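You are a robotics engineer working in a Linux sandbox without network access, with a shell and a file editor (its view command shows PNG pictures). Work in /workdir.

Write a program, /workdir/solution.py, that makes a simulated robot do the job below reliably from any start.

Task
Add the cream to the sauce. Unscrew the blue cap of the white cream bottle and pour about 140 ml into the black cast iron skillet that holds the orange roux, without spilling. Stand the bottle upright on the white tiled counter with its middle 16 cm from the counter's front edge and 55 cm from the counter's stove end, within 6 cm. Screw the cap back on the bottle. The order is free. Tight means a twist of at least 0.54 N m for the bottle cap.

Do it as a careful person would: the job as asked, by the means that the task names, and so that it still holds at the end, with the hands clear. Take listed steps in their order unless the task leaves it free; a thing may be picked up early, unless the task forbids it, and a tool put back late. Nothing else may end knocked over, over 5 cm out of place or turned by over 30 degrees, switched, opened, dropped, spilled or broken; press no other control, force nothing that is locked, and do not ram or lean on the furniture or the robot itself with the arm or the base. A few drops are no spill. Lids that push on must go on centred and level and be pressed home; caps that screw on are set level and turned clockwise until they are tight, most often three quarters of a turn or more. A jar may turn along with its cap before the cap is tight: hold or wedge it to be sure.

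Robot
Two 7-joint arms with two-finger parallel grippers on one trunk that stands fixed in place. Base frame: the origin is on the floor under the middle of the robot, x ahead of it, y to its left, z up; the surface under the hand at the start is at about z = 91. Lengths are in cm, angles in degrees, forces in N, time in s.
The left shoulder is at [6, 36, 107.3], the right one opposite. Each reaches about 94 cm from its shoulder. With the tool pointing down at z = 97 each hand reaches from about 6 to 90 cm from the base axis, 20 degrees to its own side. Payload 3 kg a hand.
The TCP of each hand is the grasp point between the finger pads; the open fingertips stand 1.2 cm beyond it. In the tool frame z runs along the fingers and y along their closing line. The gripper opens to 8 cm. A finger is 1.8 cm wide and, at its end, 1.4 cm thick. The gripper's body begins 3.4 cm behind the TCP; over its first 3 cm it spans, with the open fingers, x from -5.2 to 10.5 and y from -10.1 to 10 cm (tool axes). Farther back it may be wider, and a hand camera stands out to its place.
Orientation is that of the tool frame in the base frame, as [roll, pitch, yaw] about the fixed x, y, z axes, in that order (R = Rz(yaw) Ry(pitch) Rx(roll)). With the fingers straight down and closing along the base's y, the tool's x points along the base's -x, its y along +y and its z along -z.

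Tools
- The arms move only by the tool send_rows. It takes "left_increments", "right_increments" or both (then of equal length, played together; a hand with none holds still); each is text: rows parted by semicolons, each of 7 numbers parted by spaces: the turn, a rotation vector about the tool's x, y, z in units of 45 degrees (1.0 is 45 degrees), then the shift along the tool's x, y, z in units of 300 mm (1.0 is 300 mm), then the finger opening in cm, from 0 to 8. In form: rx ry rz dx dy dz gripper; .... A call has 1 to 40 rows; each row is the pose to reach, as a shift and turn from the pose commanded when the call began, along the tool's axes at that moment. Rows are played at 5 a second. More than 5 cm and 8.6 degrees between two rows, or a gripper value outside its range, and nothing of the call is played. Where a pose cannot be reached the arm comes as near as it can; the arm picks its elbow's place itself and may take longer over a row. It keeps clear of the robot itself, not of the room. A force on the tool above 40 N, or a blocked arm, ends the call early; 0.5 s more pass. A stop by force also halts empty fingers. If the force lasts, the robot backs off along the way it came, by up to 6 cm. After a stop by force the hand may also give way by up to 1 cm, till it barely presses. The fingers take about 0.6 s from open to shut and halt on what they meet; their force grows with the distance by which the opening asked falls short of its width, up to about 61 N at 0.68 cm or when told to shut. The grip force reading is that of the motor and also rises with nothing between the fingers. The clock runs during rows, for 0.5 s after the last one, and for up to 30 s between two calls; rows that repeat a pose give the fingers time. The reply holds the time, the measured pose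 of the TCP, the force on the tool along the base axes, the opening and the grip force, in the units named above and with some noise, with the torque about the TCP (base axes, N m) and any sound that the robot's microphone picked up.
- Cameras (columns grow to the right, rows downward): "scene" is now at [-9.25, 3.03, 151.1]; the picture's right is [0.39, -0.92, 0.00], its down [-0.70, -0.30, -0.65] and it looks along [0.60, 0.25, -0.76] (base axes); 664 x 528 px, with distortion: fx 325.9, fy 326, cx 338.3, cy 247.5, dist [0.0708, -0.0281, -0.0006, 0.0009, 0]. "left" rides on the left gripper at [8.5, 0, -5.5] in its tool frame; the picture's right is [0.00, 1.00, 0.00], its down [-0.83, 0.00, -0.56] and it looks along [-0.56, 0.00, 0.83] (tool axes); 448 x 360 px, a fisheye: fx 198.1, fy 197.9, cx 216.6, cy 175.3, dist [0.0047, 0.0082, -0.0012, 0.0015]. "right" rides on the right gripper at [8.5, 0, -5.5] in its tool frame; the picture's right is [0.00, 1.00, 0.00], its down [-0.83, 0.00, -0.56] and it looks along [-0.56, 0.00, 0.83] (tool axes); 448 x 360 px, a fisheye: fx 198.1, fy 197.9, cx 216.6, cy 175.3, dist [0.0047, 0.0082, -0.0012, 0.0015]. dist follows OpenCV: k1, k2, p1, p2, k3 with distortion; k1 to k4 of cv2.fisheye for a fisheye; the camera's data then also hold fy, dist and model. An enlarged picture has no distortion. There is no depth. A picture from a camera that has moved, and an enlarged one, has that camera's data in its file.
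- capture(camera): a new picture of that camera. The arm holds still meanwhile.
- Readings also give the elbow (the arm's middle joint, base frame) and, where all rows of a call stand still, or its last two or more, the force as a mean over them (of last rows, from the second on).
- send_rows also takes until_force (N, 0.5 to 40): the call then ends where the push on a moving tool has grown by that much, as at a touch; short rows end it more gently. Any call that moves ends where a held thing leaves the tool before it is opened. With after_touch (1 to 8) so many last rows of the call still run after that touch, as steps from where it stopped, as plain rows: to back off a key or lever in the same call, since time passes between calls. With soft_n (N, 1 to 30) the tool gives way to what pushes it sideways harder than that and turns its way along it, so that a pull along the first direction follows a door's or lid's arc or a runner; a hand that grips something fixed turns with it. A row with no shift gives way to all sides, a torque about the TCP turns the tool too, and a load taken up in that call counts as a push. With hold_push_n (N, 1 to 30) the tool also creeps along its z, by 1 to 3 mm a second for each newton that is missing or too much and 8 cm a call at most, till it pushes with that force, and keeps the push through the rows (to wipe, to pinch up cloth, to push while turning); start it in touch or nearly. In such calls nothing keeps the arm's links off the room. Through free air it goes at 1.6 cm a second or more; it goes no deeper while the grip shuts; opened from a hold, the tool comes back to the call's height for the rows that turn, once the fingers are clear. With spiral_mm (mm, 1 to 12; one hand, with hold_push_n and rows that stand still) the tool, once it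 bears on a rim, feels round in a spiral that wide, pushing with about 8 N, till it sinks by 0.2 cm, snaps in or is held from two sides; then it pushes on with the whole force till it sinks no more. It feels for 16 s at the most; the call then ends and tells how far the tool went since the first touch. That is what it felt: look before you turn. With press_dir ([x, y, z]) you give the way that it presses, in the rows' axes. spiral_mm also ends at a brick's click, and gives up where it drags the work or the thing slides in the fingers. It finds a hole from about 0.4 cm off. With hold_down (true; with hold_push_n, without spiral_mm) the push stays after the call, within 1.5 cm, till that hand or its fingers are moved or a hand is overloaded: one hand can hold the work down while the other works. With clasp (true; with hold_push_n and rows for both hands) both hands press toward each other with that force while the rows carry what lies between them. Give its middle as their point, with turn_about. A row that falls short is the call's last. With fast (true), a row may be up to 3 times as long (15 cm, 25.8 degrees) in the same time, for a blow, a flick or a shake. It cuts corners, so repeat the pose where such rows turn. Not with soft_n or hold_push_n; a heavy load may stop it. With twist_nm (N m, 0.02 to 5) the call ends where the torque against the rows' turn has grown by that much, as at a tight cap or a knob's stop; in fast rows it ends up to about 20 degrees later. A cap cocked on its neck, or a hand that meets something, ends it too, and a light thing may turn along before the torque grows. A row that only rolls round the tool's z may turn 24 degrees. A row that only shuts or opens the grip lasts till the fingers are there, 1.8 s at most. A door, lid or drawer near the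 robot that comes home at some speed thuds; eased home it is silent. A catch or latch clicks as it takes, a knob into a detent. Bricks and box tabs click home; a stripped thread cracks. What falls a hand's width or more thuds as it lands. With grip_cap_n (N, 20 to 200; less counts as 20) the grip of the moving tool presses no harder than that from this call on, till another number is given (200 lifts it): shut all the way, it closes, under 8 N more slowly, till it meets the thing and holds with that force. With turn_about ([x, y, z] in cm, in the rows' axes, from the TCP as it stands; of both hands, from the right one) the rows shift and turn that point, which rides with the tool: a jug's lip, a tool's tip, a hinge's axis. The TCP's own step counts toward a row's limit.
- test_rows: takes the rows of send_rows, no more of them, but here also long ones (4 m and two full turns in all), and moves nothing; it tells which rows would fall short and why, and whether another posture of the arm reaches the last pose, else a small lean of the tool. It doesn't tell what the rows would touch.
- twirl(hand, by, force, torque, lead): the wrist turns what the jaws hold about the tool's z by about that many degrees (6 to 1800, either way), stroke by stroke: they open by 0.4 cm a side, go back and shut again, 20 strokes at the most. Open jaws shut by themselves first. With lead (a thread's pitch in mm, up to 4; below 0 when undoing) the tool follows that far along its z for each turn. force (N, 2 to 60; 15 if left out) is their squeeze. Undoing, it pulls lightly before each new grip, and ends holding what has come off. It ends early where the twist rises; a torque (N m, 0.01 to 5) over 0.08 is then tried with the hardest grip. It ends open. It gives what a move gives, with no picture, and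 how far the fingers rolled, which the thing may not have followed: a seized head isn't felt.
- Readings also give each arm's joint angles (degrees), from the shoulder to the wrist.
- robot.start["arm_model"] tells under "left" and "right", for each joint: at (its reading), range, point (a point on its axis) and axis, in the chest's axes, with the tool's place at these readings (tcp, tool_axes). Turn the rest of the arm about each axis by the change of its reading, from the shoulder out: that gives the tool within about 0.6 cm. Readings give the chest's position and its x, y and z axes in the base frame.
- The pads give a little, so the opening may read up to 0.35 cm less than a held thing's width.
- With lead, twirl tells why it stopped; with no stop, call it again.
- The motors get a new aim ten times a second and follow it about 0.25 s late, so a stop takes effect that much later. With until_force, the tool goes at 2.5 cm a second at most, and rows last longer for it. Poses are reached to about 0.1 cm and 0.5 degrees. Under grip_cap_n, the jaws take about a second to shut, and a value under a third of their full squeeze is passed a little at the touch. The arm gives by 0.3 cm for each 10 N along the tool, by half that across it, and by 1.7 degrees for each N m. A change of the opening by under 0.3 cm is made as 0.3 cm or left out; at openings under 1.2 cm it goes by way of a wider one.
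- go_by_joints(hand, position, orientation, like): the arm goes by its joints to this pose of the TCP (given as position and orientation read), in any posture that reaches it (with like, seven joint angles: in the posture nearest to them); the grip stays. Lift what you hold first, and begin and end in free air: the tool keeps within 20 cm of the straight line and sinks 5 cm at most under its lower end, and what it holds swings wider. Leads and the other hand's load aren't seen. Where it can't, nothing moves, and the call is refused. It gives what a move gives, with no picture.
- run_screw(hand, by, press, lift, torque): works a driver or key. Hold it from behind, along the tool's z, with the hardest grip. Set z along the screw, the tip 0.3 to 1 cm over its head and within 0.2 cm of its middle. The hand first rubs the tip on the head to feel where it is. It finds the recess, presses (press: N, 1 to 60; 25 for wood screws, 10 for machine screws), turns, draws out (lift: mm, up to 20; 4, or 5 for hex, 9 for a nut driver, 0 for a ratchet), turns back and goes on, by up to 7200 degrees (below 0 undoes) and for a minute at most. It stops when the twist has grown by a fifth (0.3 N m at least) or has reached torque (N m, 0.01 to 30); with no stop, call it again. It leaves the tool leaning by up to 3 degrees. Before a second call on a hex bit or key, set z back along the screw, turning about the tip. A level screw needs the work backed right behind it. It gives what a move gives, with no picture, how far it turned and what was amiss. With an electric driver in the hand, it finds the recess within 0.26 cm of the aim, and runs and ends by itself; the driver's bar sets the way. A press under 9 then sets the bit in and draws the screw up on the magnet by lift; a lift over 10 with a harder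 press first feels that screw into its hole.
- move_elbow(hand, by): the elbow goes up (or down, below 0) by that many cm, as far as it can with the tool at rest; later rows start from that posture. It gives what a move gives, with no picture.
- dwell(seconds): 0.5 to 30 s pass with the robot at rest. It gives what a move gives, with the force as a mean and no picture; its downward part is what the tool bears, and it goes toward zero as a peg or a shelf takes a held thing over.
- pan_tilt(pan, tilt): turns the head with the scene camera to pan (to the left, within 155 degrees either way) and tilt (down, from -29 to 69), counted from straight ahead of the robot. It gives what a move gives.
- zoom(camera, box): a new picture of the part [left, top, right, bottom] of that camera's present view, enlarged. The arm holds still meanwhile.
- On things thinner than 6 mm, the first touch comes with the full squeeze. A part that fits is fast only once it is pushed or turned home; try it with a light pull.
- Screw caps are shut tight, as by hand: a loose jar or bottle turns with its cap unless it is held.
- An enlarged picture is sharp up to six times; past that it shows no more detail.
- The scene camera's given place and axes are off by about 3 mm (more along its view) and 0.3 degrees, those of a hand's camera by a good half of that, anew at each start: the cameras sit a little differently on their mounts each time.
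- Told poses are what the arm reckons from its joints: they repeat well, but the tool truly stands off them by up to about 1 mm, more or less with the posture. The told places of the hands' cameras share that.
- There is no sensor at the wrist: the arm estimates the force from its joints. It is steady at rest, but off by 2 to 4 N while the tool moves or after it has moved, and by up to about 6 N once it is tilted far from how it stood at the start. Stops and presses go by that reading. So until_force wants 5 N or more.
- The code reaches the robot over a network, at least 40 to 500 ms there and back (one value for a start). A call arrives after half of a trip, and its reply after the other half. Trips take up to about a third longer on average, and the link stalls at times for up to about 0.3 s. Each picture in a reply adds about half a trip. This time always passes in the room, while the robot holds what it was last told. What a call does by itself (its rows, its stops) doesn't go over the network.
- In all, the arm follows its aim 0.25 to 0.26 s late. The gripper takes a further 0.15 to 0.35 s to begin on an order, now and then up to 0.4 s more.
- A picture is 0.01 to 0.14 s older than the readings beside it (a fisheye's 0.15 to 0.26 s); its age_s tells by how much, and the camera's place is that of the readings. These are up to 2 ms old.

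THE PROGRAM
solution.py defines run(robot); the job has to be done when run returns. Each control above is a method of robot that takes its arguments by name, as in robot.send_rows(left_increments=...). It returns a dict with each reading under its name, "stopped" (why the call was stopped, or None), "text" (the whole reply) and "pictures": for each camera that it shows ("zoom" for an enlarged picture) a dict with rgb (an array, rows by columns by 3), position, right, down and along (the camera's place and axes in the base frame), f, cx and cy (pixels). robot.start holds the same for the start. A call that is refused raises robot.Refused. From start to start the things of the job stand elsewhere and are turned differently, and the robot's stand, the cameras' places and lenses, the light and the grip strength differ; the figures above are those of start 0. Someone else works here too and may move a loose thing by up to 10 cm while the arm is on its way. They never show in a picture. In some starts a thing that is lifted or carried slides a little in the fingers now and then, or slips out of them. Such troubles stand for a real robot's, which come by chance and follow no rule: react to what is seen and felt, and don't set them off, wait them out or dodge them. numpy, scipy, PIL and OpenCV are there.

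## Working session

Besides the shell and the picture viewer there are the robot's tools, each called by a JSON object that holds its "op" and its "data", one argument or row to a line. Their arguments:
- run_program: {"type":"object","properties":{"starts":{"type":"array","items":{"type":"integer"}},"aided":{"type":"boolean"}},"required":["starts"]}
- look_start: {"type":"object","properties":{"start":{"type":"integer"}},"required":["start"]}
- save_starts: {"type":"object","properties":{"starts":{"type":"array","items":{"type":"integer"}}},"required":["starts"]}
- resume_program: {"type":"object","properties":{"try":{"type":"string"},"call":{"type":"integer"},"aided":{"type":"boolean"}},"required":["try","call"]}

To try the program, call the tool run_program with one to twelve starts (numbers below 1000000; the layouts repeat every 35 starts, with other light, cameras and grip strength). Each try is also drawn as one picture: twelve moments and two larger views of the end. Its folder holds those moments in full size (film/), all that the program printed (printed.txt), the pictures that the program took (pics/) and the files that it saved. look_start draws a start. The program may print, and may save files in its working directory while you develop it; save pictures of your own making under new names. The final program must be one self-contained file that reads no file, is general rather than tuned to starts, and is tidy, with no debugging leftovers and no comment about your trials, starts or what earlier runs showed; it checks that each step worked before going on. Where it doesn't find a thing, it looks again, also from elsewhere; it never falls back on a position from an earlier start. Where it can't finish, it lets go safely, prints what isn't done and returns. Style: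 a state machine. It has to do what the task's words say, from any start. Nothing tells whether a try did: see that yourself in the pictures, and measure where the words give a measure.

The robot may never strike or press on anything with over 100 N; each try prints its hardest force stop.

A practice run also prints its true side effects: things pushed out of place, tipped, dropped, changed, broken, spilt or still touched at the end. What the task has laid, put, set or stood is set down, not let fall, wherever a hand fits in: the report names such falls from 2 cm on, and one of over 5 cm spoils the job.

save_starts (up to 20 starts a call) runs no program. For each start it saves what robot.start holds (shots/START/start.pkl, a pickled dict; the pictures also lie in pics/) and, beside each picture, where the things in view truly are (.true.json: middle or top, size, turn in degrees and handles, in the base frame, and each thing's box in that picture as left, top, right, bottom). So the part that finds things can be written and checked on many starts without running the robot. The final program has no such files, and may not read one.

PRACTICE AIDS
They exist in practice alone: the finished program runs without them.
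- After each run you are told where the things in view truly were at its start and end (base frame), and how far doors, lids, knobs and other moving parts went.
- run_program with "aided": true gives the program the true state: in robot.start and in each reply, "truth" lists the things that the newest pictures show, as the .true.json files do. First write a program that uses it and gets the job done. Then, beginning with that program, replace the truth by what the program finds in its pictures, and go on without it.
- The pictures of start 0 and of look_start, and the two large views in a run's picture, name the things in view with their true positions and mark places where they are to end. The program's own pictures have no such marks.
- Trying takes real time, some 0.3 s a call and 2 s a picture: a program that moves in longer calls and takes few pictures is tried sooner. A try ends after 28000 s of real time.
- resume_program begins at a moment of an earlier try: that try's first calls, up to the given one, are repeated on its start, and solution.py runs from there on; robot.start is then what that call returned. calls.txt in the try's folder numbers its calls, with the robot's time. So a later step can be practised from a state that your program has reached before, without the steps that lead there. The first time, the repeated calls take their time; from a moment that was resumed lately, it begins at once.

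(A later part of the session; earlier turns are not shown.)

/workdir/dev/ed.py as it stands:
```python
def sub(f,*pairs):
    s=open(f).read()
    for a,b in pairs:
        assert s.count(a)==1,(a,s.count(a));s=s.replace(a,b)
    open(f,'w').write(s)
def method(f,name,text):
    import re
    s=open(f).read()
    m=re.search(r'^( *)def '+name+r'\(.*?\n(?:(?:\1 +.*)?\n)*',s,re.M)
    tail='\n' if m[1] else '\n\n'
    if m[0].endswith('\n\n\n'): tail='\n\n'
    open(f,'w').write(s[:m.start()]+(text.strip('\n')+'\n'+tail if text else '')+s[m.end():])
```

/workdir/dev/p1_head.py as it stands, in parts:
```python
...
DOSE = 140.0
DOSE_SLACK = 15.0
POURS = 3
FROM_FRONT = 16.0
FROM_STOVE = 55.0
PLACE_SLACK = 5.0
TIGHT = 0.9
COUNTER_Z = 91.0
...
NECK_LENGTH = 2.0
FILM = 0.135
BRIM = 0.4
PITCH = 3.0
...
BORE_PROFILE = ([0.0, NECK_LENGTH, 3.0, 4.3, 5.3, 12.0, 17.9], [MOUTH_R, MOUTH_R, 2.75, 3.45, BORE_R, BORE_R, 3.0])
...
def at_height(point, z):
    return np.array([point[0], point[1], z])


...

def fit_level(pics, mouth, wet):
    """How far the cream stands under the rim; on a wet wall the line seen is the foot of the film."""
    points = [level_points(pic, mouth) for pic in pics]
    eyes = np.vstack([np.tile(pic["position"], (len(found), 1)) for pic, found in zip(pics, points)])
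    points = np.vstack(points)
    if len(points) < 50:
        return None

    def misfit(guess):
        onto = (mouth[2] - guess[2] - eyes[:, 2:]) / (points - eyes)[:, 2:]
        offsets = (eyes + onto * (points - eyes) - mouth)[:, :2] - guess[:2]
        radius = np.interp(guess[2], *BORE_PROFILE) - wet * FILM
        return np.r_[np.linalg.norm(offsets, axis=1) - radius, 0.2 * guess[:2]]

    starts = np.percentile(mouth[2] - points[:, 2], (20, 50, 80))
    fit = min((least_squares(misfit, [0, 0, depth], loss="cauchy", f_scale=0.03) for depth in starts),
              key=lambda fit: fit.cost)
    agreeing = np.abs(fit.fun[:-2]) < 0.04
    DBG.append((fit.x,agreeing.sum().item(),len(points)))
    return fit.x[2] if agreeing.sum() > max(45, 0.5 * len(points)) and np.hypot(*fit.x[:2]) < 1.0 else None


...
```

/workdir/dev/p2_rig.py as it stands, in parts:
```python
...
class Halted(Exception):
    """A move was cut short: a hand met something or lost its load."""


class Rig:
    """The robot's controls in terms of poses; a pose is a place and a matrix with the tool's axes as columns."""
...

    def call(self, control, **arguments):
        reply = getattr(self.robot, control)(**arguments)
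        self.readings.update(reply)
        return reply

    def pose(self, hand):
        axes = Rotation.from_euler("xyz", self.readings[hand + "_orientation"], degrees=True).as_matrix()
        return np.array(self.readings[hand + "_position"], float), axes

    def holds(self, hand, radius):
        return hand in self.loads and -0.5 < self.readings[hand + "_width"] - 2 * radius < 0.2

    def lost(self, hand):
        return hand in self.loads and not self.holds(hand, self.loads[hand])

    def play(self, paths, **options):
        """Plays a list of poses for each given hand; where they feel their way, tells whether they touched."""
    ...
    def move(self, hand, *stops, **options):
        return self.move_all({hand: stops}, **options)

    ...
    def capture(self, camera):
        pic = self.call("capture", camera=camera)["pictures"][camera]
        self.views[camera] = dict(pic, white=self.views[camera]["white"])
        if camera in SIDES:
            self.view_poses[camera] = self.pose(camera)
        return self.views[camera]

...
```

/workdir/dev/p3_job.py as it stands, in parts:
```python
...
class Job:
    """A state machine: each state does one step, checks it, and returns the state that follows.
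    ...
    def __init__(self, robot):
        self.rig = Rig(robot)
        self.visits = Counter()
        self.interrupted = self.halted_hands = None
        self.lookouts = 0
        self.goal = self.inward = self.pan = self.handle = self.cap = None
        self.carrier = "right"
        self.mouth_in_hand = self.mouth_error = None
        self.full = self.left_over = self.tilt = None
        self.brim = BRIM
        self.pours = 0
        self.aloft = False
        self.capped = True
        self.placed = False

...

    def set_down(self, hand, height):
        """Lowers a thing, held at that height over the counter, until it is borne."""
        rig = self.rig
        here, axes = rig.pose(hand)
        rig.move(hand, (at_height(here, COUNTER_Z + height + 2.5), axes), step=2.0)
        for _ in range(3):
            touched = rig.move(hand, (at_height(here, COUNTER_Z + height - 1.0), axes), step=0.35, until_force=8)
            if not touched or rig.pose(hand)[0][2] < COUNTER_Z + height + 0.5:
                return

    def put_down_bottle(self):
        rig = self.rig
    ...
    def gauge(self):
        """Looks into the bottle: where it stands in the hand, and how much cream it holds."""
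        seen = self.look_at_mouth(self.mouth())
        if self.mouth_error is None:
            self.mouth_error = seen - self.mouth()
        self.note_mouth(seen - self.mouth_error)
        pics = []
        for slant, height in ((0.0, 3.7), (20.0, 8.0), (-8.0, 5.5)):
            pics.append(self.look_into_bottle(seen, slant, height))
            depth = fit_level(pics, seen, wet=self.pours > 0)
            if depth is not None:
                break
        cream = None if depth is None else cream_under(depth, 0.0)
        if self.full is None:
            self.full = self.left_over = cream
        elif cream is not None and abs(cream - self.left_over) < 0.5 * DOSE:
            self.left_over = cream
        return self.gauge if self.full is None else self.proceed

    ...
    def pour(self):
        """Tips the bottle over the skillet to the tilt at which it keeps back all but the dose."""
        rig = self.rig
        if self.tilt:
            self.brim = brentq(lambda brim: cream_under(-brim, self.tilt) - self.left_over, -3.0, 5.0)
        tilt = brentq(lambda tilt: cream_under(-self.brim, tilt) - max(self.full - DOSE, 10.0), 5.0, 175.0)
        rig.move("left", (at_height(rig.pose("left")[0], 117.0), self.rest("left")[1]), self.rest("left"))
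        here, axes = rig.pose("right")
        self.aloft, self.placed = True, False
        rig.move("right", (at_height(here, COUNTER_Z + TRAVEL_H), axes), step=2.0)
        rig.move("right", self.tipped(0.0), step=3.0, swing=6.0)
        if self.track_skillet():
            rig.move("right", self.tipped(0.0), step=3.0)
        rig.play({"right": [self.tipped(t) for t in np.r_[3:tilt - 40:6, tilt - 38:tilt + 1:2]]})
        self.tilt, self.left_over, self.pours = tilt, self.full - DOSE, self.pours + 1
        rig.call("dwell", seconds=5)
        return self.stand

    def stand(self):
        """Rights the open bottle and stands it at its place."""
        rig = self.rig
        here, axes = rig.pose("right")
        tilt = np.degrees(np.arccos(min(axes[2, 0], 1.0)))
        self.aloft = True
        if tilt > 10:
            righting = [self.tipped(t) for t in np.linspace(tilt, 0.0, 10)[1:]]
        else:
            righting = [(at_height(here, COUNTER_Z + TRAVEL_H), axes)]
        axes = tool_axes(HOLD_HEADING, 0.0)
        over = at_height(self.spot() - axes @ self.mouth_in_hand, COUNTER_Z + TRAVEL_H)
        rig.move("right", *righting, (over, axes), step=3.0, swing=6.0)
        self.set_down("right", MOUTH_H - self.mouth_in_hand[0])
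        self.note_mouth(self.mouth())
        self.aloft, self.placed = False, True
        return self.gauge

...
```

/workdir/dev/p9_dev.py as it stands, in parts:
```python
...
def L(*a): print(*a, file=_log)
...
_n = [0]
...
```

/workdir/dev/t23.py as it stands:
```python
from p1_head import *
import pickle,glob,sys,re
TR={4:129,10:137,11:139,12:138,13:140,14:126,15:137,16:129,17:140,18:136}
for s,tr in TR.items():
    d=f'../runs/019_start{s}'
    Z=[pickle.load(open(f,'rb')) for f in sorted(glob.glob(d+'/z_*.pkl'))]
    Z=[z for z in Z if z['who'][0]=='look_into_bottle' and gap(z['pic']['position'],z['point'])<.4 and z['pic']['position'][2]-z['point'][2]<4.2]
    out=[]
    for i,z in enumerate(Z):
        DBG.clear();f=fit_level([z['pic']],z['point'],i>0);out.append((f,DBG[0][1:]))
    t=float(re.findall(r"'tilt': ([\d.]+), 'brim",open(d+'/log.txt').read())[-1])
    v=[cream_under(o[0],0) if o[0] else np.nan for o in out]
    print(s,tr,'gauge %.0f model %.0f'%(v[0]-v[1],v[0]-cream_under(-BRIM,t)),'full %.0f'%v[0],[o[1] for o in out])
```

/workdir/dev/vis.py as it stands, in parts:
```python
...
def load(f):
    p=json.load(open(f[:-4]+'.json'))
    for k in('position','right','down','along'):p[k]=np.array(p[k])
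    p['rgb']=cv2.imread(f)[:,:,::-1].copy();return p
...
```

```bash
cd /workdir; tail -42 runs/020_start27/log.txt | cut -c1-280; tail -12 runs/020_start27/calls.txt | cut -c1-300
```

```text
     fit_mouth -> [ 38.23 -14.56 108.79] []
  #30 send_rows t=96.4 wall=6 {}
       left [46.58, -13.12, 106.95] z [-0.  0. -1.] F [-0.4, -1.3, -1.0] T [0.11, 0.1, -0.13] w 4.67 29.6 q [24 18 30 98 -9 67 66] el [ 19.  26. 135.]
  #31 zoom t=None wall=4 {'camera': 'left', 'box': [15, 0, 422, 326]}
     fit_level -> 8.264713079223059 [(array([ 0.03, -0.  ,  8.26]), 88, 88)]
STATE proceed 05:29:01 t 96.4 {'cap': array([ 37.93, -14.76, 108.67]), 'mouth_in_hand': array([11.6 , -0.02,  0.57]), 'mouth_error': array([ 0.25,  0.11, -0.35]), 'full': 360.43, 'left_over': 360.43, 'brim': 0.4}
STATE pour 05:29:01 t 96.4 {'cap': array([ 37.93, -14.76, 108.67]), 'mouth_in_hand': array([11.6 , -0.02,  0.57]), 'mouth_error': array([ 0.25,  0.11, -0.35]), 'full': 360.43, 'left_over': 360.43, 'brim': 0.4}
  #32 send_rows t=100.9 wall=12 {}
       left [38.02, 36.04, 118.96] z [-0. -0. -1.] F [-0.5, -0.4, 1.3] T [0.29, -0.05, -0.09] w 4.67 29.7 q [  5 -44  -4 140  -3  84  13] el [-10.  38. 136.]
  #33 send_rows t=103.2 wall=10 {}
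       right [38.05, -15.26, 106.25] z [-0.18  0.98 -0.  ] F [-2.3, -1.5, 0.7] T [-0.53, -0.16, -0.39] w 7.37 57.8 q [ 15 -12 -16 156  80  93  36] el [  8. -38. 140.]
  #34 send_rows t=106.3 wall=10 {}
       right [52.2, 6.29, 106.26] z [ 0.17  0.99 -0.  ] F [-2.4, -1.3, 0.5] T [-0.54, -0.09, -0.08] w 7.37 57.8 q [ 30   9   1 131 123  65  34] el [ 17. -29. 137.]
  #35 pan_tilt t=107.5 wall=5 {'pan': 19.025606037568682, 'tilt': 52.0}
  #36 capture t=None wall=4 {'camera': 'scene'}
     fit_skillet -> (array([36.25, 12.25, 95.5 ]), np.float64(88.0)) [0.47999998927116394]
  #37 send_rows t=114.3 wall=46 {}
       right [52.21, 6.25, 104.0] z [0.18 0.98 0.  ] F [-1.1, 0.6, 2.2] T [-0.5, -0.05, 0.09] w 7.37 57.8 q [ 32  11  -1 131 124  66 -54] el [ 18. -29. 137.]
  #38 zoom t=None wall=22 {'camera': 'scene', 'box': [281, 100, 506, 279]}
STATE stand 05:39:25 t 114.3 {'cap': array([ 37.93, -14.76, 108.67]), 'mouth_in_hand': array([11.6 , -0.02,  0.57]), 'mouth_error': array([ 0.25,  0.11, -0.35]), 'full': 360.43, 'left_over': 220.43, 'tilt': 85.06, 'brim': 0.4}
  #39 send_rows t=126.7 wall=122 {}
       right [37.73, -15.46, 106.43] z [-0.17  0.98 -0.  ] F [-1.5, 0.2, 0.9] T [-0.24, -0.21, 0.05] w 7.35 56.5 q [ 11 -13 -12 157  80  94  35] el [  7. -38. 140.]
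  #40 send_rows t=128.8 wall=6 {}
       right [37.78, -15.49, 100.02] z [-0.17  0.98 -0.  ] F [-1.2, -1.3, 2.6] T [-0.55, -0.36, -0.1] w 7.35 57.3 q [ 11  -1 -12 156  80  94  25] el [ 14. -36. 139.]
  #41 send_rows t=131.5 wall=16 {'until_force': 8}
       right [37.7, -15.44, 97.52] z [-0.17  0.98 -0.  ] F [-1.8, -2.2, 3.3] T [-0.55, -0.44, -0.08] w 7.35 57.3 q [ 11   4 -12 155  80  94  22] el [ 16. -36. 138.]
       !! ["stopped in row 10 (right hand): the force on the tool changed by as much as was asked; the commanded pose now lies on the row's line, as far along as the tool got"]
  #42 send_rows t=135.4 wall=10 {}
       left [37.61, -14.89, 113.09] z [ 0. -0. -1.] F [0.4, 0.3, -0.1] T [0.07, 0.12, -0.18] w 4.67 29.5 q [ 22   9  39 101  -6  72  72] el [ 14.  27. 138.]
  #43 send_rows t=136.9 wall=4 {}
       left [37.64, -14.89, 111.99] z [ 0. -0. -1.] F [0.5, -0.3, 1.0] T [0.18, 0.09, 0.01] w 4.67 29.6 q [ 22   9  39 102  -6  71  72] el [ 15.  27. 137.]
  #44 send_rows t=139.9 wall=11 {'until_force': 8}
       left [37.63, -14.85, 109.3] z [ 0.  0. -1.] F [-2.1, 1.5, 6.2] T [0.16, 0.08, -0.12] w 4.67 29.9 q [ 22  10  38 105  -7  67  73] el [ 15.  27. 137.]
       !! ["stopped in row 12 (left hand): the force on the tool changed by as much as was asked; the commanded pose now lies on the row's line, as far along as the tool got"]
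  #45 send_rows t=141.3 wall=3 {}
       right [37.69, -15.46, 97.52] z [-0.17  0.99 -0.  ] F [-2.2, 0.5, 4.2] T [-0.36, -0.24, -0.06] w 8.0 0.0 q [ 11   4 -12 155  80  94  22] el [ 16. -36. 138.]
  #46 send_rows t=144.0 wall=5 {}
       right [39.04, -23.31, 97.57] z [-0.17  0.98 -0.  ] F [-1.6, -1.5, 4.9] T [-0.52, -0.21, -0.04] w 8.0 0.1 q [  4   7 -18 150  69 101  21] el [ 18. -38. 138.]
  #47 send_rows t=145.5 wall=2 {}
       left [37.63, -14.85, 109.3] z [ 0.  0. -1.] F [0.8, -0.6, 0.0] T [0.24, 0.31, 0.11] w 5.99 0.0 q [ 22  10  38 105  -7  67  73] el [ 15.  27. 137.]
  #48 send_rows t=148.2 wall=6 {}
       left [37.61, -14.83, 117.24] z [ 0.  0. -1.] F [0.7, -1.6, -0.1] T [0.37, 0.21, -0.04] w 5.99 0.0 q [22  8 38 95 -5 78 72] el [ 14.  27. 138.]
37 114.3 s send_rows
38 114.5 s zoom
39 126.7 s send_rows
40 128.8 s send_rows
41 131.5 s send_rows
42 135.4 s send_rows
43 136.9 s send_rows
44 139.9 s send_rows
45 141.3 s send_rows
46 144.0 s send_rows
47 145.5 s send_rows
48 148.2 s send_rows
```

View /workdir/runs/020_start22/film.png

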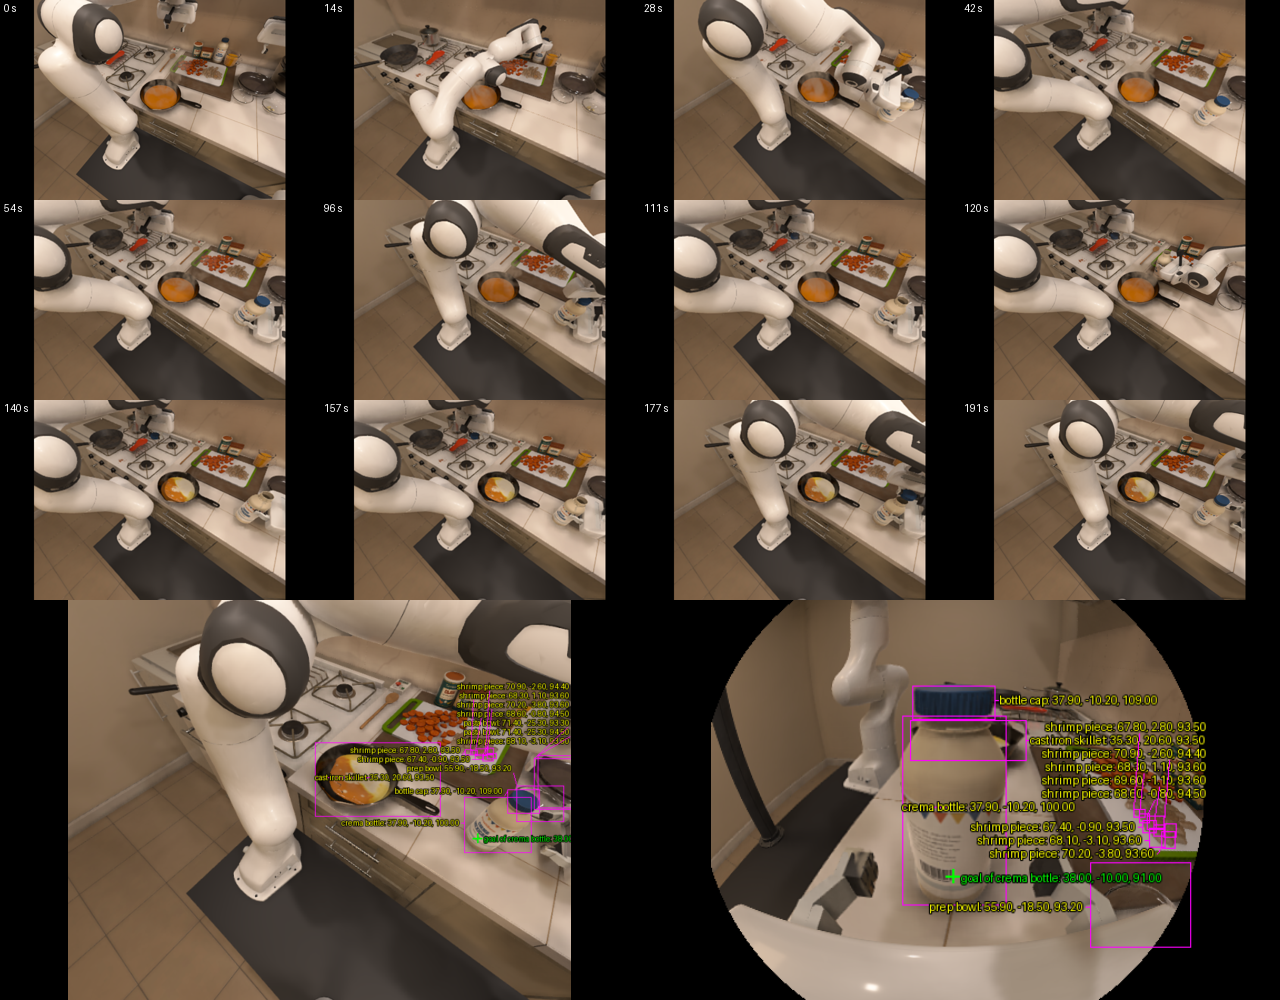

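```bash
cd /workdir; for s in 5 19 20 21 22 23 24 25 27 28 29 30; do echo "== $s"; grep -E "fit_level|STATE (stand|regrip)|dwell" runs/020_start$s/log.txt | sed -E "s/'cap': array\([^)]*\), //; s/'mouth_error': array\([^)]*\), //; s/array//g" | uniq | head -9 | cut -c1-190; done; cd dev; sed -i 's/out.append((f,DBG\[0\]\[1:\]))/out.append((f,DBG[0]))/' t23.py; python3 t23.py | cut -c1-200 | grep nan
```

```text
== 5
     fit_level -> 10.01908412591825 [(([-0.  , -0.01, 10.02]), 114, 114)]
  #39 dwell t=124.0 wall=461 {'seconds': 5}
STATE stand 05:40:31 t 124.0 {'mouth_in_hand': ([11.55,  0.03,  0.5 ]), 'full': 287.01, 'left_over': 147.01, 'tilt': 89.08, 'brim': 0.4}
     fit_level -> None [(([-1.84, -0.  , -3.69]), 97, 97)]
     fit_level -> 12.832987771892503 [(([-0.02, -0.08, 12.83]), 127, 165)]
  #56 dwell t=169.4 wall=204 {'seconds': 5}
STATE stand 05:49:10 t 169.4 {'mouth_in_hand': ([11.54,  0.03,  0.53]), 'full': 287.01, 'left_over': 147.01, 'tilt': 90.4, 'brim': 0.62}
     fit_level -> None [(([ 1.8 , -0.  , -3.63]), 102, 102)]
     fit_level -> 13.632606357977346 [(([-0.01, -0.11, 13.63]), 167, 170)]
== 19
     fit_level -> 9.484165811056611 [(([ 0.02, -0.03,  9.48]), 101, 119)]
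  #39 dwell t=132.4 wall=460 {'seconds': 5}
STATE stand 05:40:30 t 132.4 {'mouth_in_hand': ([11.66,  0.11,  0.38]), 'full': 309.41, 'left_over': 169.41, 'tilt': 87.82, 'brim': 0.4}
     fit_level -> None [(([-1.78, -0.  , -3.7 ]), 106, 106)]
     fit_level -> 12.231824625434086 [(([ 0.17, -0.01, 12.23]), 89, 175)]
STATE regrip 05:43:17 t 156.7 {'mouth_in_hand': ([11.07,  0.11,  0.22]), 'full': 309.41, 'left_over': 194.49, 'tilt': 87.82, 'brim': 0.4}
  #65 dwell t=197.8 wall=116 {'seconds': 5}
STATE stand 05:48:08 t 197.8 {'mouth_in_hand': ([11.67,  0.05,  0.41]), 'full': 309.41, 'left_over': 169.41, 'tilt': 89.2, 'brim': 0.63}
     fit_level -> None [(([ 1.79,  0.  , -3.65]), 115, 115)]
== 20
     fit_level -> 9.970540114124171 [(([-0.02, -0.01,  9.97]), 108, 108)]
  #39 dwell t=123.1 wall=436 {'seconds': 5}
STATE stand 05:40:15 t 123.1 {'mouth_in_hand': ([11.58,  0.02,  0.33]), 'full': 289.05, 'left_over': 149.05, 'tilt': 88.97, 'brim': 0.4}
     fit_level -> None [(([-1.81, -0.  , -3.67]), 112, 112)]
     fit_level -> 13.005868703698681 [(([ 0.  , -0.05, 13.01]), 136, 159)]
== 21
     fit_level -> 9.806887018875022 [(([-0.  , -0.04,  9.81]), 118, 119)]
STATE regrip 05:30:22 t 108.7 {'mouth_in_hand': ([11.66, -0.05,  0.37]), 'full': 295.85, 'left_over': 295.85, 'brim': 0.4}
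  #50 dwell t=148.0 wall=413 {'seconds': 5}
STATE stand 05:41:37 t 148.0 {'mouth_in_hand': ([11.59, -0.  ,  0.47]), 'full': 295.85, 'left_over': 155.85, 'tilt': 88.58, 'brim': 0.4}
     fit_level -> None [(([-1.79, -0.  , -3.76]), 100, 100)]
     fit_level -> 12.87438319435489 [(([ 0.03, -0.55, 12.87]), 113, 162)]
STATE regrip 05:45:00 t 170.0 {'mouth_in_hand': ([10.69,  0.03,  0.93]), 'full': 295.85, 'left_over': 168.54, 'tilt': 88.58, 'brim': 0.4}
== 22
     fit_level -> 10.283551406824865 [(([ 0.02, -0.02, 10.28]), 150, 150)]
  #40 dwell t=132.9 wall=444 {'seconds': 5}
STATE stand 05:40:09 t 132.9 {'mouth_in_hand': ([11.65,  0.  ,  0.35]), 'full': 275.95, 'left_over': 135.95, 'tilt': 89.72, 'brim': 0.4}
STATE stand 05:42:15 t 141.8 {'mouth_in_hand': ([11.65,  0.  ,  0.35]), 'full': 275.95, 'left_over': 135.95, 'tilt': 89.72, 'brim': 0.4}
STATE stand 05:42:30 t 145.6 {'mouth_in_hand': ([11.65,  0.  ,  0.35]), 'full': 275.95, 'left_over': 135.95, 'tilt': 89.72, 'brim': 0.4}
STATE stand 05:42:54 t 149.5 {'mouth_in_hand': ([11.65,  0.  ,  0.35]), 'full': 275.95, 'left_over': 135.95, 'tilt': 89.72, 'brim': 0.4}
STATE stand 05:43:10 t 153.4 {'mouth_in_hand': ([11.65,  0.  ,  0.35]), 'full': 275.95, 'left_over': 135.95, 'tilt': 89.72, 'brim': 0.4}
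STATE stand 05:43:26 t 157.2 {'mouth_in_hand': ([11.65,  0.  ,  0.35]), 'full': 275.95, 'left_over': 135.95, 'tilt': 89.72, 'brim': 0.4}
STATE stand 05:43:47 t 161.1 {'mouth_in_hand': ([11.65,  0.  ,  0.35]), 'full': 275.95, 'left_over': 135.95, 'tilt': 89.72, 'brim': 0.4}
== 23
     fit_level -> 9.373118674812135 [(([0.04, 0.07, 9.37]), 150, 150)]
  #39 dwell t=115.5 wall=425 {'seconds': 5}
STATE stand 05:41:16 t 115.5 {'mouth_in_hand': ([11.69,  0.11,  0.66]), 'full': 314.06, 'left_over': 174.06, 'tilt': 87.56, 'brim': 0.4}
     fit_level -> None [(([-1.82,  0.  , -3.76]), 122, 122)]
     fit_level -> 12.314490329238835 [(([ 0.09, -0.07, 12.31]), 127, 179)]
STATE regrip 05:43:47 t 133.8 {'mouth_in_hand': ([11.65,  0.15,  0.72]), 'full': 314.06, 'left_over': 191.07, 'tilt': 87.56, 'brim': 0.4}
  #63 dwell t=168.0 wall=80 {'seconds': 5}
STATE stand 05:47:42 t 168.0 {'mouth_in_hand': ([11.67,  0.04,  0.44]), 'full': 314.06, 'left_over': 174.06, 'tilt': 88.49, 'brim': 0.56}
     fit_level -> None [(([-1.83, -0.  , -3.81]), 124, 124)]
== 24
     fit_level -> 8.941955990104065 [(([ 0.  , -0.  ,  8.94]), 85, 85)]
  #39 dwell t=128.2 wall=419 {'seconds': 5}
STATE stand 05:39:27 t 128.2 {'mouth_in_hand': ([11.62,  0.15,  0.58]), 'full': 332.07, 'left_over': 192.07, 'tilt': 86.58, 'brim': 0.4}
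     fit_level -> 11.79337745365296 [(([-0.11, -0.13, 11.79]), 109, 121)]
  #54 dwell t=172.5 wall=155 {'seconds': 5}
STATE stand 05:46:03 t 172.5 {'mouth_in_hand': ([11.6 ,  0.16,  0.62]), 'full': 332.07, 'left_over': 192.07, 'tilt': 87.69, 'brim': 0.59}
     fit_level -> 12.313024471940265 [(([-0.12, -0.08, 12.31]), 109, 120)]
== 25
     fit_level -> 9.841090606956806 [(([ 0.1 , -0.02,  9.84]), 110, 110)]
  #39 dwell t=118.0 wall=402 {'seconds': 5}
STATE stand 05:40:54 t 118.0 {'mouth_in_hand': ([11.6 , -0.03,  0.4 ]), 'full': 294.44, 'left_over': 154.44, 'tilt': 88.66, 'brim': 0.4}
     fit_level -> None [(([-1.78, -0.  , -3.73]), 99, 99)]
     fit_level -> 12.842837948282064 [(([ 0.02, -0.1 , 12.84]), 110, 170)]
  #56 dwell t=160.2 wall=142 {'seconds': 5}
STATE stand 05:47:15 t 160.2 {'mouth_in_hand': ([11.59,  0.06,  0.46]), 'full': 294.44, 'left_over': 154.44, 'tilt': 89.52, 'brim': 0.55}
     fit_level -> None [(([-1.82, -0.  , -3.7 ]), 90, 90)]
     fit_level -> 13.354321102957902 [(([ 0.02, -0.13, 13.35]), 137, 149)]
== 27
     fit_level -> 8.264713079223059 [(([ 0.03, -0.  ,  8.26]), 88, 88)]
STATE stand 05:39:25 t 114.3 {'mouth_in_hand': ([11.6 , -0.02,  0.57]), 'full': 360.43, 'left_over': 220.43, 'tilt': 85.06, 'brim': 0.4}
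== 28
     fit_level -> 8.238977385656211 [(([ 0.04, -0.01,  8.24]), 75, 75)]
  #39 dwell t=126.5 wall=415 {'seconds': 5}
STATE stand 05:42:04 t 126.5 {'mouth_in_hand': ([11.6 , -0.04,  0.39]), 'full': 361.51, 'left_over': 221.51, 'tilt': 85.0, 'brim': 0.4}
     fit_level -> 11.418757838026458 [(([-0.  ,  0.  , 11.42]), 103, 112)]
== 29
     fit_level -> 9.463003729029937 [(([ 0.  , -0.  ,  9.46]), 120, 123)]
  #39 dwell t=116.0 wall=444 {'seconds': 5}
STATE stand 05:40:05 t 116.0 {'mouth_in_hand': ([11.63,  0.07,  0.34]), 'full': 310.27, 'left_over': 170.27, 'tilt': 87.77, 'brim': 0.4}
     fit_level -> None [(([-1.78, -0.  , -3.81]), 114, 114)]
     fit_level -> 12.32969074841663 [(([ 0.01, -0.1 , 12.33]), 117, 176)]
  #56 dwell t=156.8 wall=86 {'seconds': 5}
STATE stand 05:45:25 t 156.8 {'mouth_in_hand': ([11.6 ,  0.12,  0.36]), 'full': 310.27, 'left_over': 170.27, 'tilt': 88.88, 'brim': 0.59}
     fit_level -> None [(([-1.74,  0.  , -3.73]), 111, 111)]
     fit_level -> 13.30664962128033 [(([-0.06,  0.02, 13.31]), 139, 151)]
== 30
     fit_level -> 9.63350837737069 [(([ 0.03, -0.02,  9.63]), 94, 103)]
STATE regrip 05:31:14 t 99.0 {'mouth_in_hand': ([11.59,  0.04,  0.73]), 'full': 303.16, 'left_over': 303.16, 'brim': 0.4}
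  #46 dwell t=136.7 wall=393 {'seconds': 5}
STATE stand 05:41:49 t 136.7 {'mouth_in_hand': ([11.67, -0.01,  0.38]), 'full': 303.16, 'left_over': 163.16, 'tilt': 88.17, 'brim': 0.4}
     fit_level -> 12.67940596332971 [(([-0.  , -0.02, 12.68]), 107, 112)]
10 137 gauge nan model 139 full 314 [(array([-9.33010628e-04,  1.76521256e-02,  9.37348572e+00]), 99, 99), (array([-1.87638882e+00, -4.91175065e-04, -3.65174517e+00]), 105, 105)]
14 126 gauge nan model 134 full 262 [(array([-0.01834954, -0.02688209, 10.60598469]), 110, 111), (array([-1.74993431e+00, -2.74298827e-04, -3.73850819e+00]), 90, 90)]
16 129 gauge nan model 135 full 268 [(array([-5.99472591e-03, -1.80871532e-02,  1.04690574e+01]), 134, 134), (array([-1.72434809e+00, -4.40786421e-04, -3.72505672e+00]), 86, 86)]
17 140 gauge nan model 137 full 286 [(array([-0.0171296 , -0.01478623, 10.04242165]), 145, 145), (array([-1.87458899e+00, -4.90425851e-04, -3.74993866e+00]), 91, 91)]
```

```bash
cd /workdir; cat dev/zs.py; python3 dev/zs.py /tmp/m.png 5 320 _c3 runs/020_start{5,19,20,21,22,23,24,25,27,28,29,30}
```

```text
import sys,glob,pickle,cv2,numpy as np
# zs.py out cols width who runs...
out,cols,w,who=sys.argv[1],int(sys.argv[2]),int(sys.argv[3]),sys.argv[4]
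ims=[]
for d in sys.argv[5:]:
    for f in sorted(glob.glob(d+'/z_*.pkl')):
        z=pickle.load(open(f,'rb'))
        if who in '/'.join(z['who']):
            im=z['pic']['rgb'][...,::-1];h=int(w*.8);s=min(w/im.shape[1],h/im.shape[0]);im=cv2.resize(im,None,fx=s,fy=s,interpolation=cv2.INTER_AREA)[:h,:w]
            c=np.zeros((h,w,3),np.uint8);c[:im.shape[0],:im.shape[1]]=im;cv2.putText(c,d.split('start')[-1]+' '+f[-7:-4],(3,14),0,.45,(0,255,0),1);ims.append(c)
while len(ims)%cols: ims.append(ims[0]*0)
cv2.imwrite(out,np.vstack([np.hstack(ims[i:i+cols]) for i in range(0,len(ims),cols)]))
```

View /tmp/m.png

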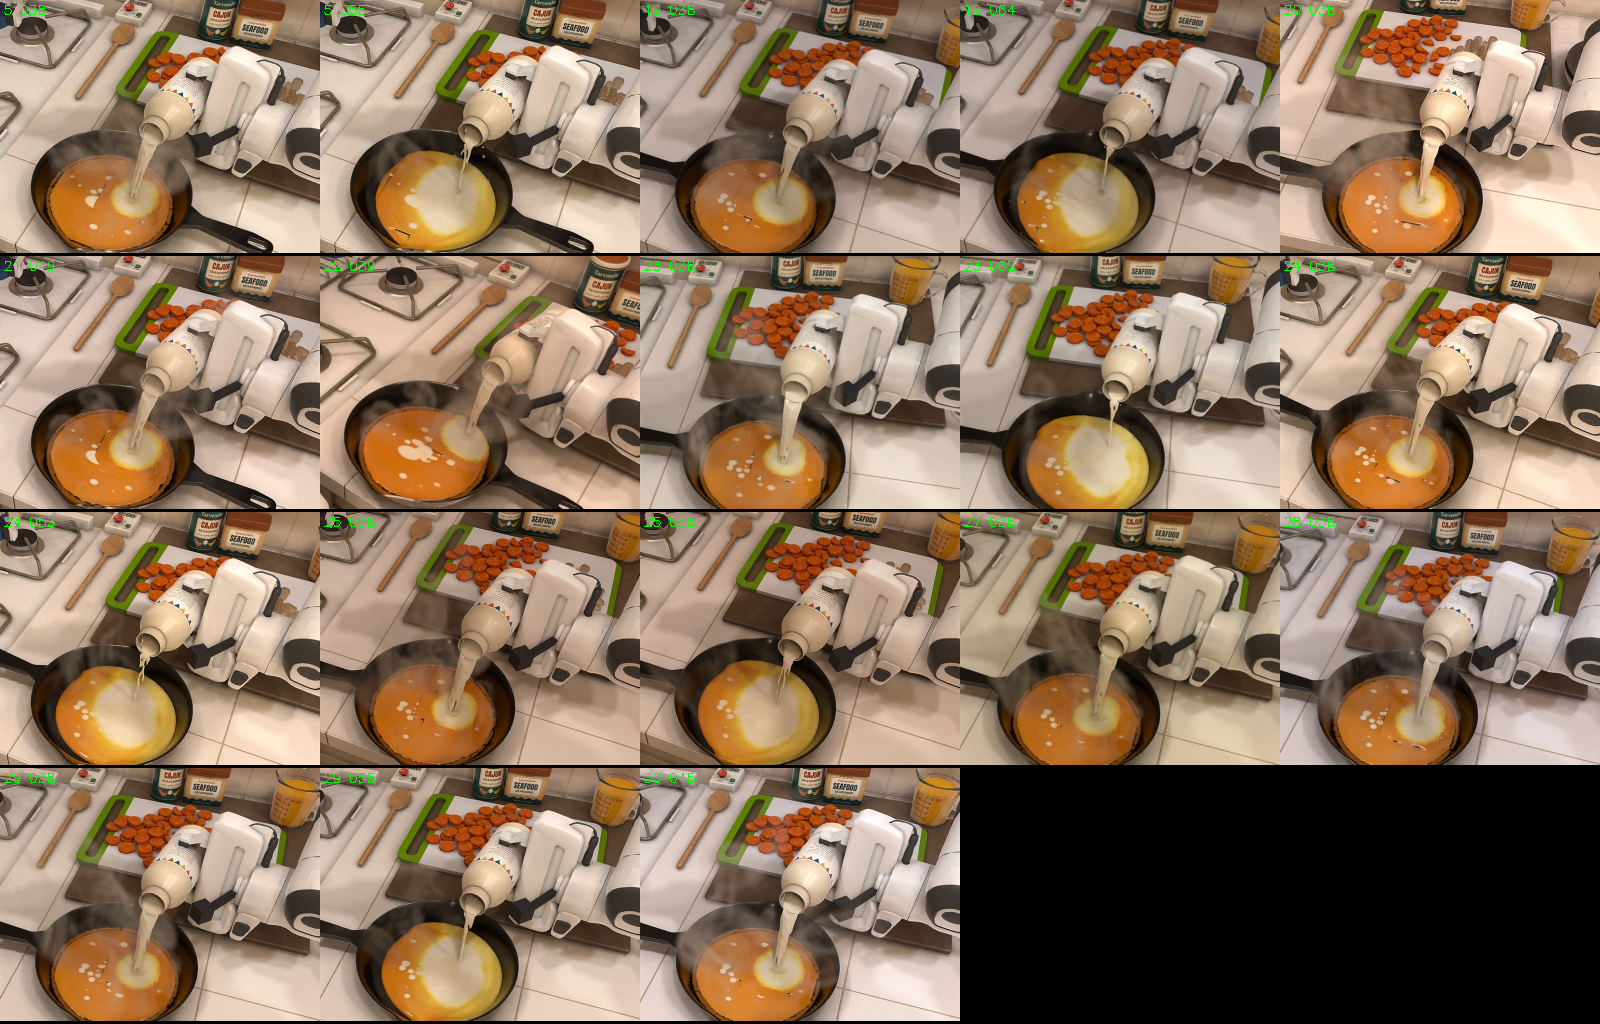

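```bash
cd /workdir/dev; grep -B1 -A1 "grip_cap_n': 200" ../runs/020_start22/log.txt | cut -c1-200;  python3 - <<'E'
from ed import *
sub('p1_head.py',
("FILM = 0.135\nBRIM = 0.4","BRIM = 0.4"),
("POURS = 3\n","POURS = 3\nPOUR_TIME = 6.0\nDRAIN_TIME = 25.0\n"),
('''def fit_level(pics, mouth, wet):
    """How far the cream stands under the rim; on a wet wall the line seen is the foot of the film."""''',
'''def fit_level(pics, mouth):
    """How far the cream stands under the rim: the depth at which the border of its surface fits the bore."""'''),
("""        radius = np.interp(guess[2], *BORE_PROFILE) - wet * FILM
        return np.r_[np.linalg.norm(offsets, axis=1) - radius, 0.2 * guess[:2]]""",
"""        return np.r_[np.linalg.norm(offsets, axis=1) - np.interp(guess[2], *BORE_PROFILE), 0.2 * guess[:2]]"""),
("""    fit = min((least_squares(misfit, [0, 0, depth], loss="cauchy", f_scale=0.03) for depth in starts),
              key=lambda fit: fit.cost)""",
"""    bounds = [-2.0, -2.0, 4.0], [2.0, 2.0, 21.0]
    fit = min((least_squares(misfit, [0, 0, depth], bounds=bounds, loss="cauchy", f_scale=0.03) for depth in starts),
              key=lambda fit: fit.cost)"""))
method('p2_rig.py','call','''
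    def call(self, control, **arguments):
        try:
            reply = getattr(self.robot, control)(**arguments)
        except self.robot.Refused as refusal:
            self.readings.update(self.robot.dwell(seconds=0.5))
            raise Halted(str(refusal), []) from refusal
        self.readings.update(reply)
        return reply

    def wait(self, seconds, piece):
        """Holds still by the robot's own clock, in short calls."""
        end = self.readings["t"] + seconds
        while end - self.readings["t"] > 0.4:
            self.call("dwell", seconds=float(np.clip(end - self.readings["t"] - 0.3, 0.5, piece)))
''')
sub('p2_rig.py',('"""A move was cut short: a hand met something or lost its load."""','"""A call was cut short: a hand met something or lost its load, or the controller refused."""'))
method('p3_job.py','set_down','''
    def set_down(self, hand, height):
        """Lowers a thing, held at about that height over its foot, until it is borne."""
        rig = self.rig
        here, axes = rig.pose(hand)
        for _ in range(4):
            start = rig.pose(hand)[0][2]
            touched = rig.move(hand, (at_height(here, COUNTER_Z + height - 1.0), axes), step=0.35, until_force=8)
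            if not touched or not COUNTER_Z + height + 0.5 < rig.pose(hand)[0][2] < start - 0.5:
                return
''')
sub('p3_job.py',
("fit_level(pics, seen, wet=self.pours > 0)","fit_level(pics, seen)"),
("""        self.tilt, self.left_over, self.pours = tilt, self.full - DOSE, self.pours + 1
        rig.call("dwell", seconds=5)
""","""        self.left_over, self.pours = self.full - DOSE, self.pours + 1
        rig.wait(POUR_TIME, piece=1.0)
        self.tilt = tilt
"""),
("""        self.aloft, self.placed = True, False
        rig.move("right", (at""","""        self.aloft, self.placed, self.tilt = True, False, None
        rig.move("right", (at"""),
("""            righting = [self.tipped(t) for t in np.linspace(tilt, 0.0, 10)[1:]]
""","""            righting = [self.tipped(t) for t in np.linspace(tilt, 0.0, 10)[1:]]
            self.drained_at = rig.readings["t"] + DRAIN_TIME
"""),
("""        self.pours = 0
""","""        self.pours = 0
        self.drained_at = 0.0
"""),
("""        pics = []
        for slant""","""        self.rig.wait(self.drained_at - self.rig.readings["t"], piece=5.0)
        pics = []
        for slant"""))
E
cat > calib.py <<'E'
POURS=1
_t=Job.tipped
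def tipped(self,t):
    p=self.pan;self.pan=np.array([self.goal[0]-5,self.goal[1]-2,95.]);r=_t(self,t);self.pan=p;return r
Job.tipped=tipped
_li=Job.look_into_bottle
def look_into_bottle(self,m,s,h):
    r=_li(self,m,s,h)
    if s==0 and self.pours:
        for i in range(4):
            L("SINCE",self.rig.readings["t"]-self.drained_at+DRAIN_TIME);fit_level([r],m)
            self.rig.wait(8,5.);r=_li(self,m,s,h)
        L("SINCE",self.rig.readings["t"]-self.drained_at+DRAIN_TIME)
    if s==0: _li(self,m,20.,8.)
    return r
Job.look_into_bottle=look_into_bottle
E
cat > rightgrab.py <<'E'
_mv=Rig.move
def _mv2(self,hand,*a,**k):
    r=_mv(self,hand,*a,**k)
    if _sys._getframe(1).f_code.co_name in('pour','stand'):
        _pk.dump(dict(pic=self.capture('right'),pose=self.pose('right')),open("r_%03d.pkl"%_n[0],"wb"))
    return r
Rig.move=_mv2
E
cat p1_head.py p2_rig.py p3_job.py p9_dev.py calib.py rightgrab.py > ../solution.py; python3 -m py_compile ../solution.py; grep -h "^STATE pour" ../runs/0{16,19,20}_*/log.txt /dev/null -H | sed -E "s/.*runs\/([0-9]+_start[0-9]+).*'full': ([0-9.]+).*/\1 \2/" | uniq | tr '\n' ';'
```

```text
       right [38.1, -10.89, 97.48] z [-0.18  0.98 -0.  ] F [-2.0, 0.7, 0.5] T [-0.01, -0.04, -0.15] w 8.01 0.1 q [ 19   5 -12 153  88  92  22] el [ 17. -34. 138.]
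  #23 send_rows t=55.8 wall=5 {'grip_cap_n': 200}
       right [38.1, -10.9, 97.49] z [-0.18  0.98  0.  ] F [-2.1, 0.8, 0.4] T [0.01, -0.02, -0.17] w 7.31 56.9 q [ 19   5 -12 153  88  92  22] el [ 17. -34. 138.]
016_start3 334.71;016_start8 359.73;016_start9 333.76;019_start10 355.14;019_start11 383.13;019_start12 377.6;019_start13 343.94;019_start14 303.76;019_start15 374.22;019_start16 309.26;019_start17 327.16;019_start18 365.68;019_start4 437.69;020_start19 309.41;020_start20 289.05;020_start21 295.85;020_start22 275.95;020_start23 314.06;020_start24 332.07;020_start25 294.44;020_start27 360.43;020_start28 361.51;020_start29 310.27;020_start30 303.16;020_start5 287.01;
```

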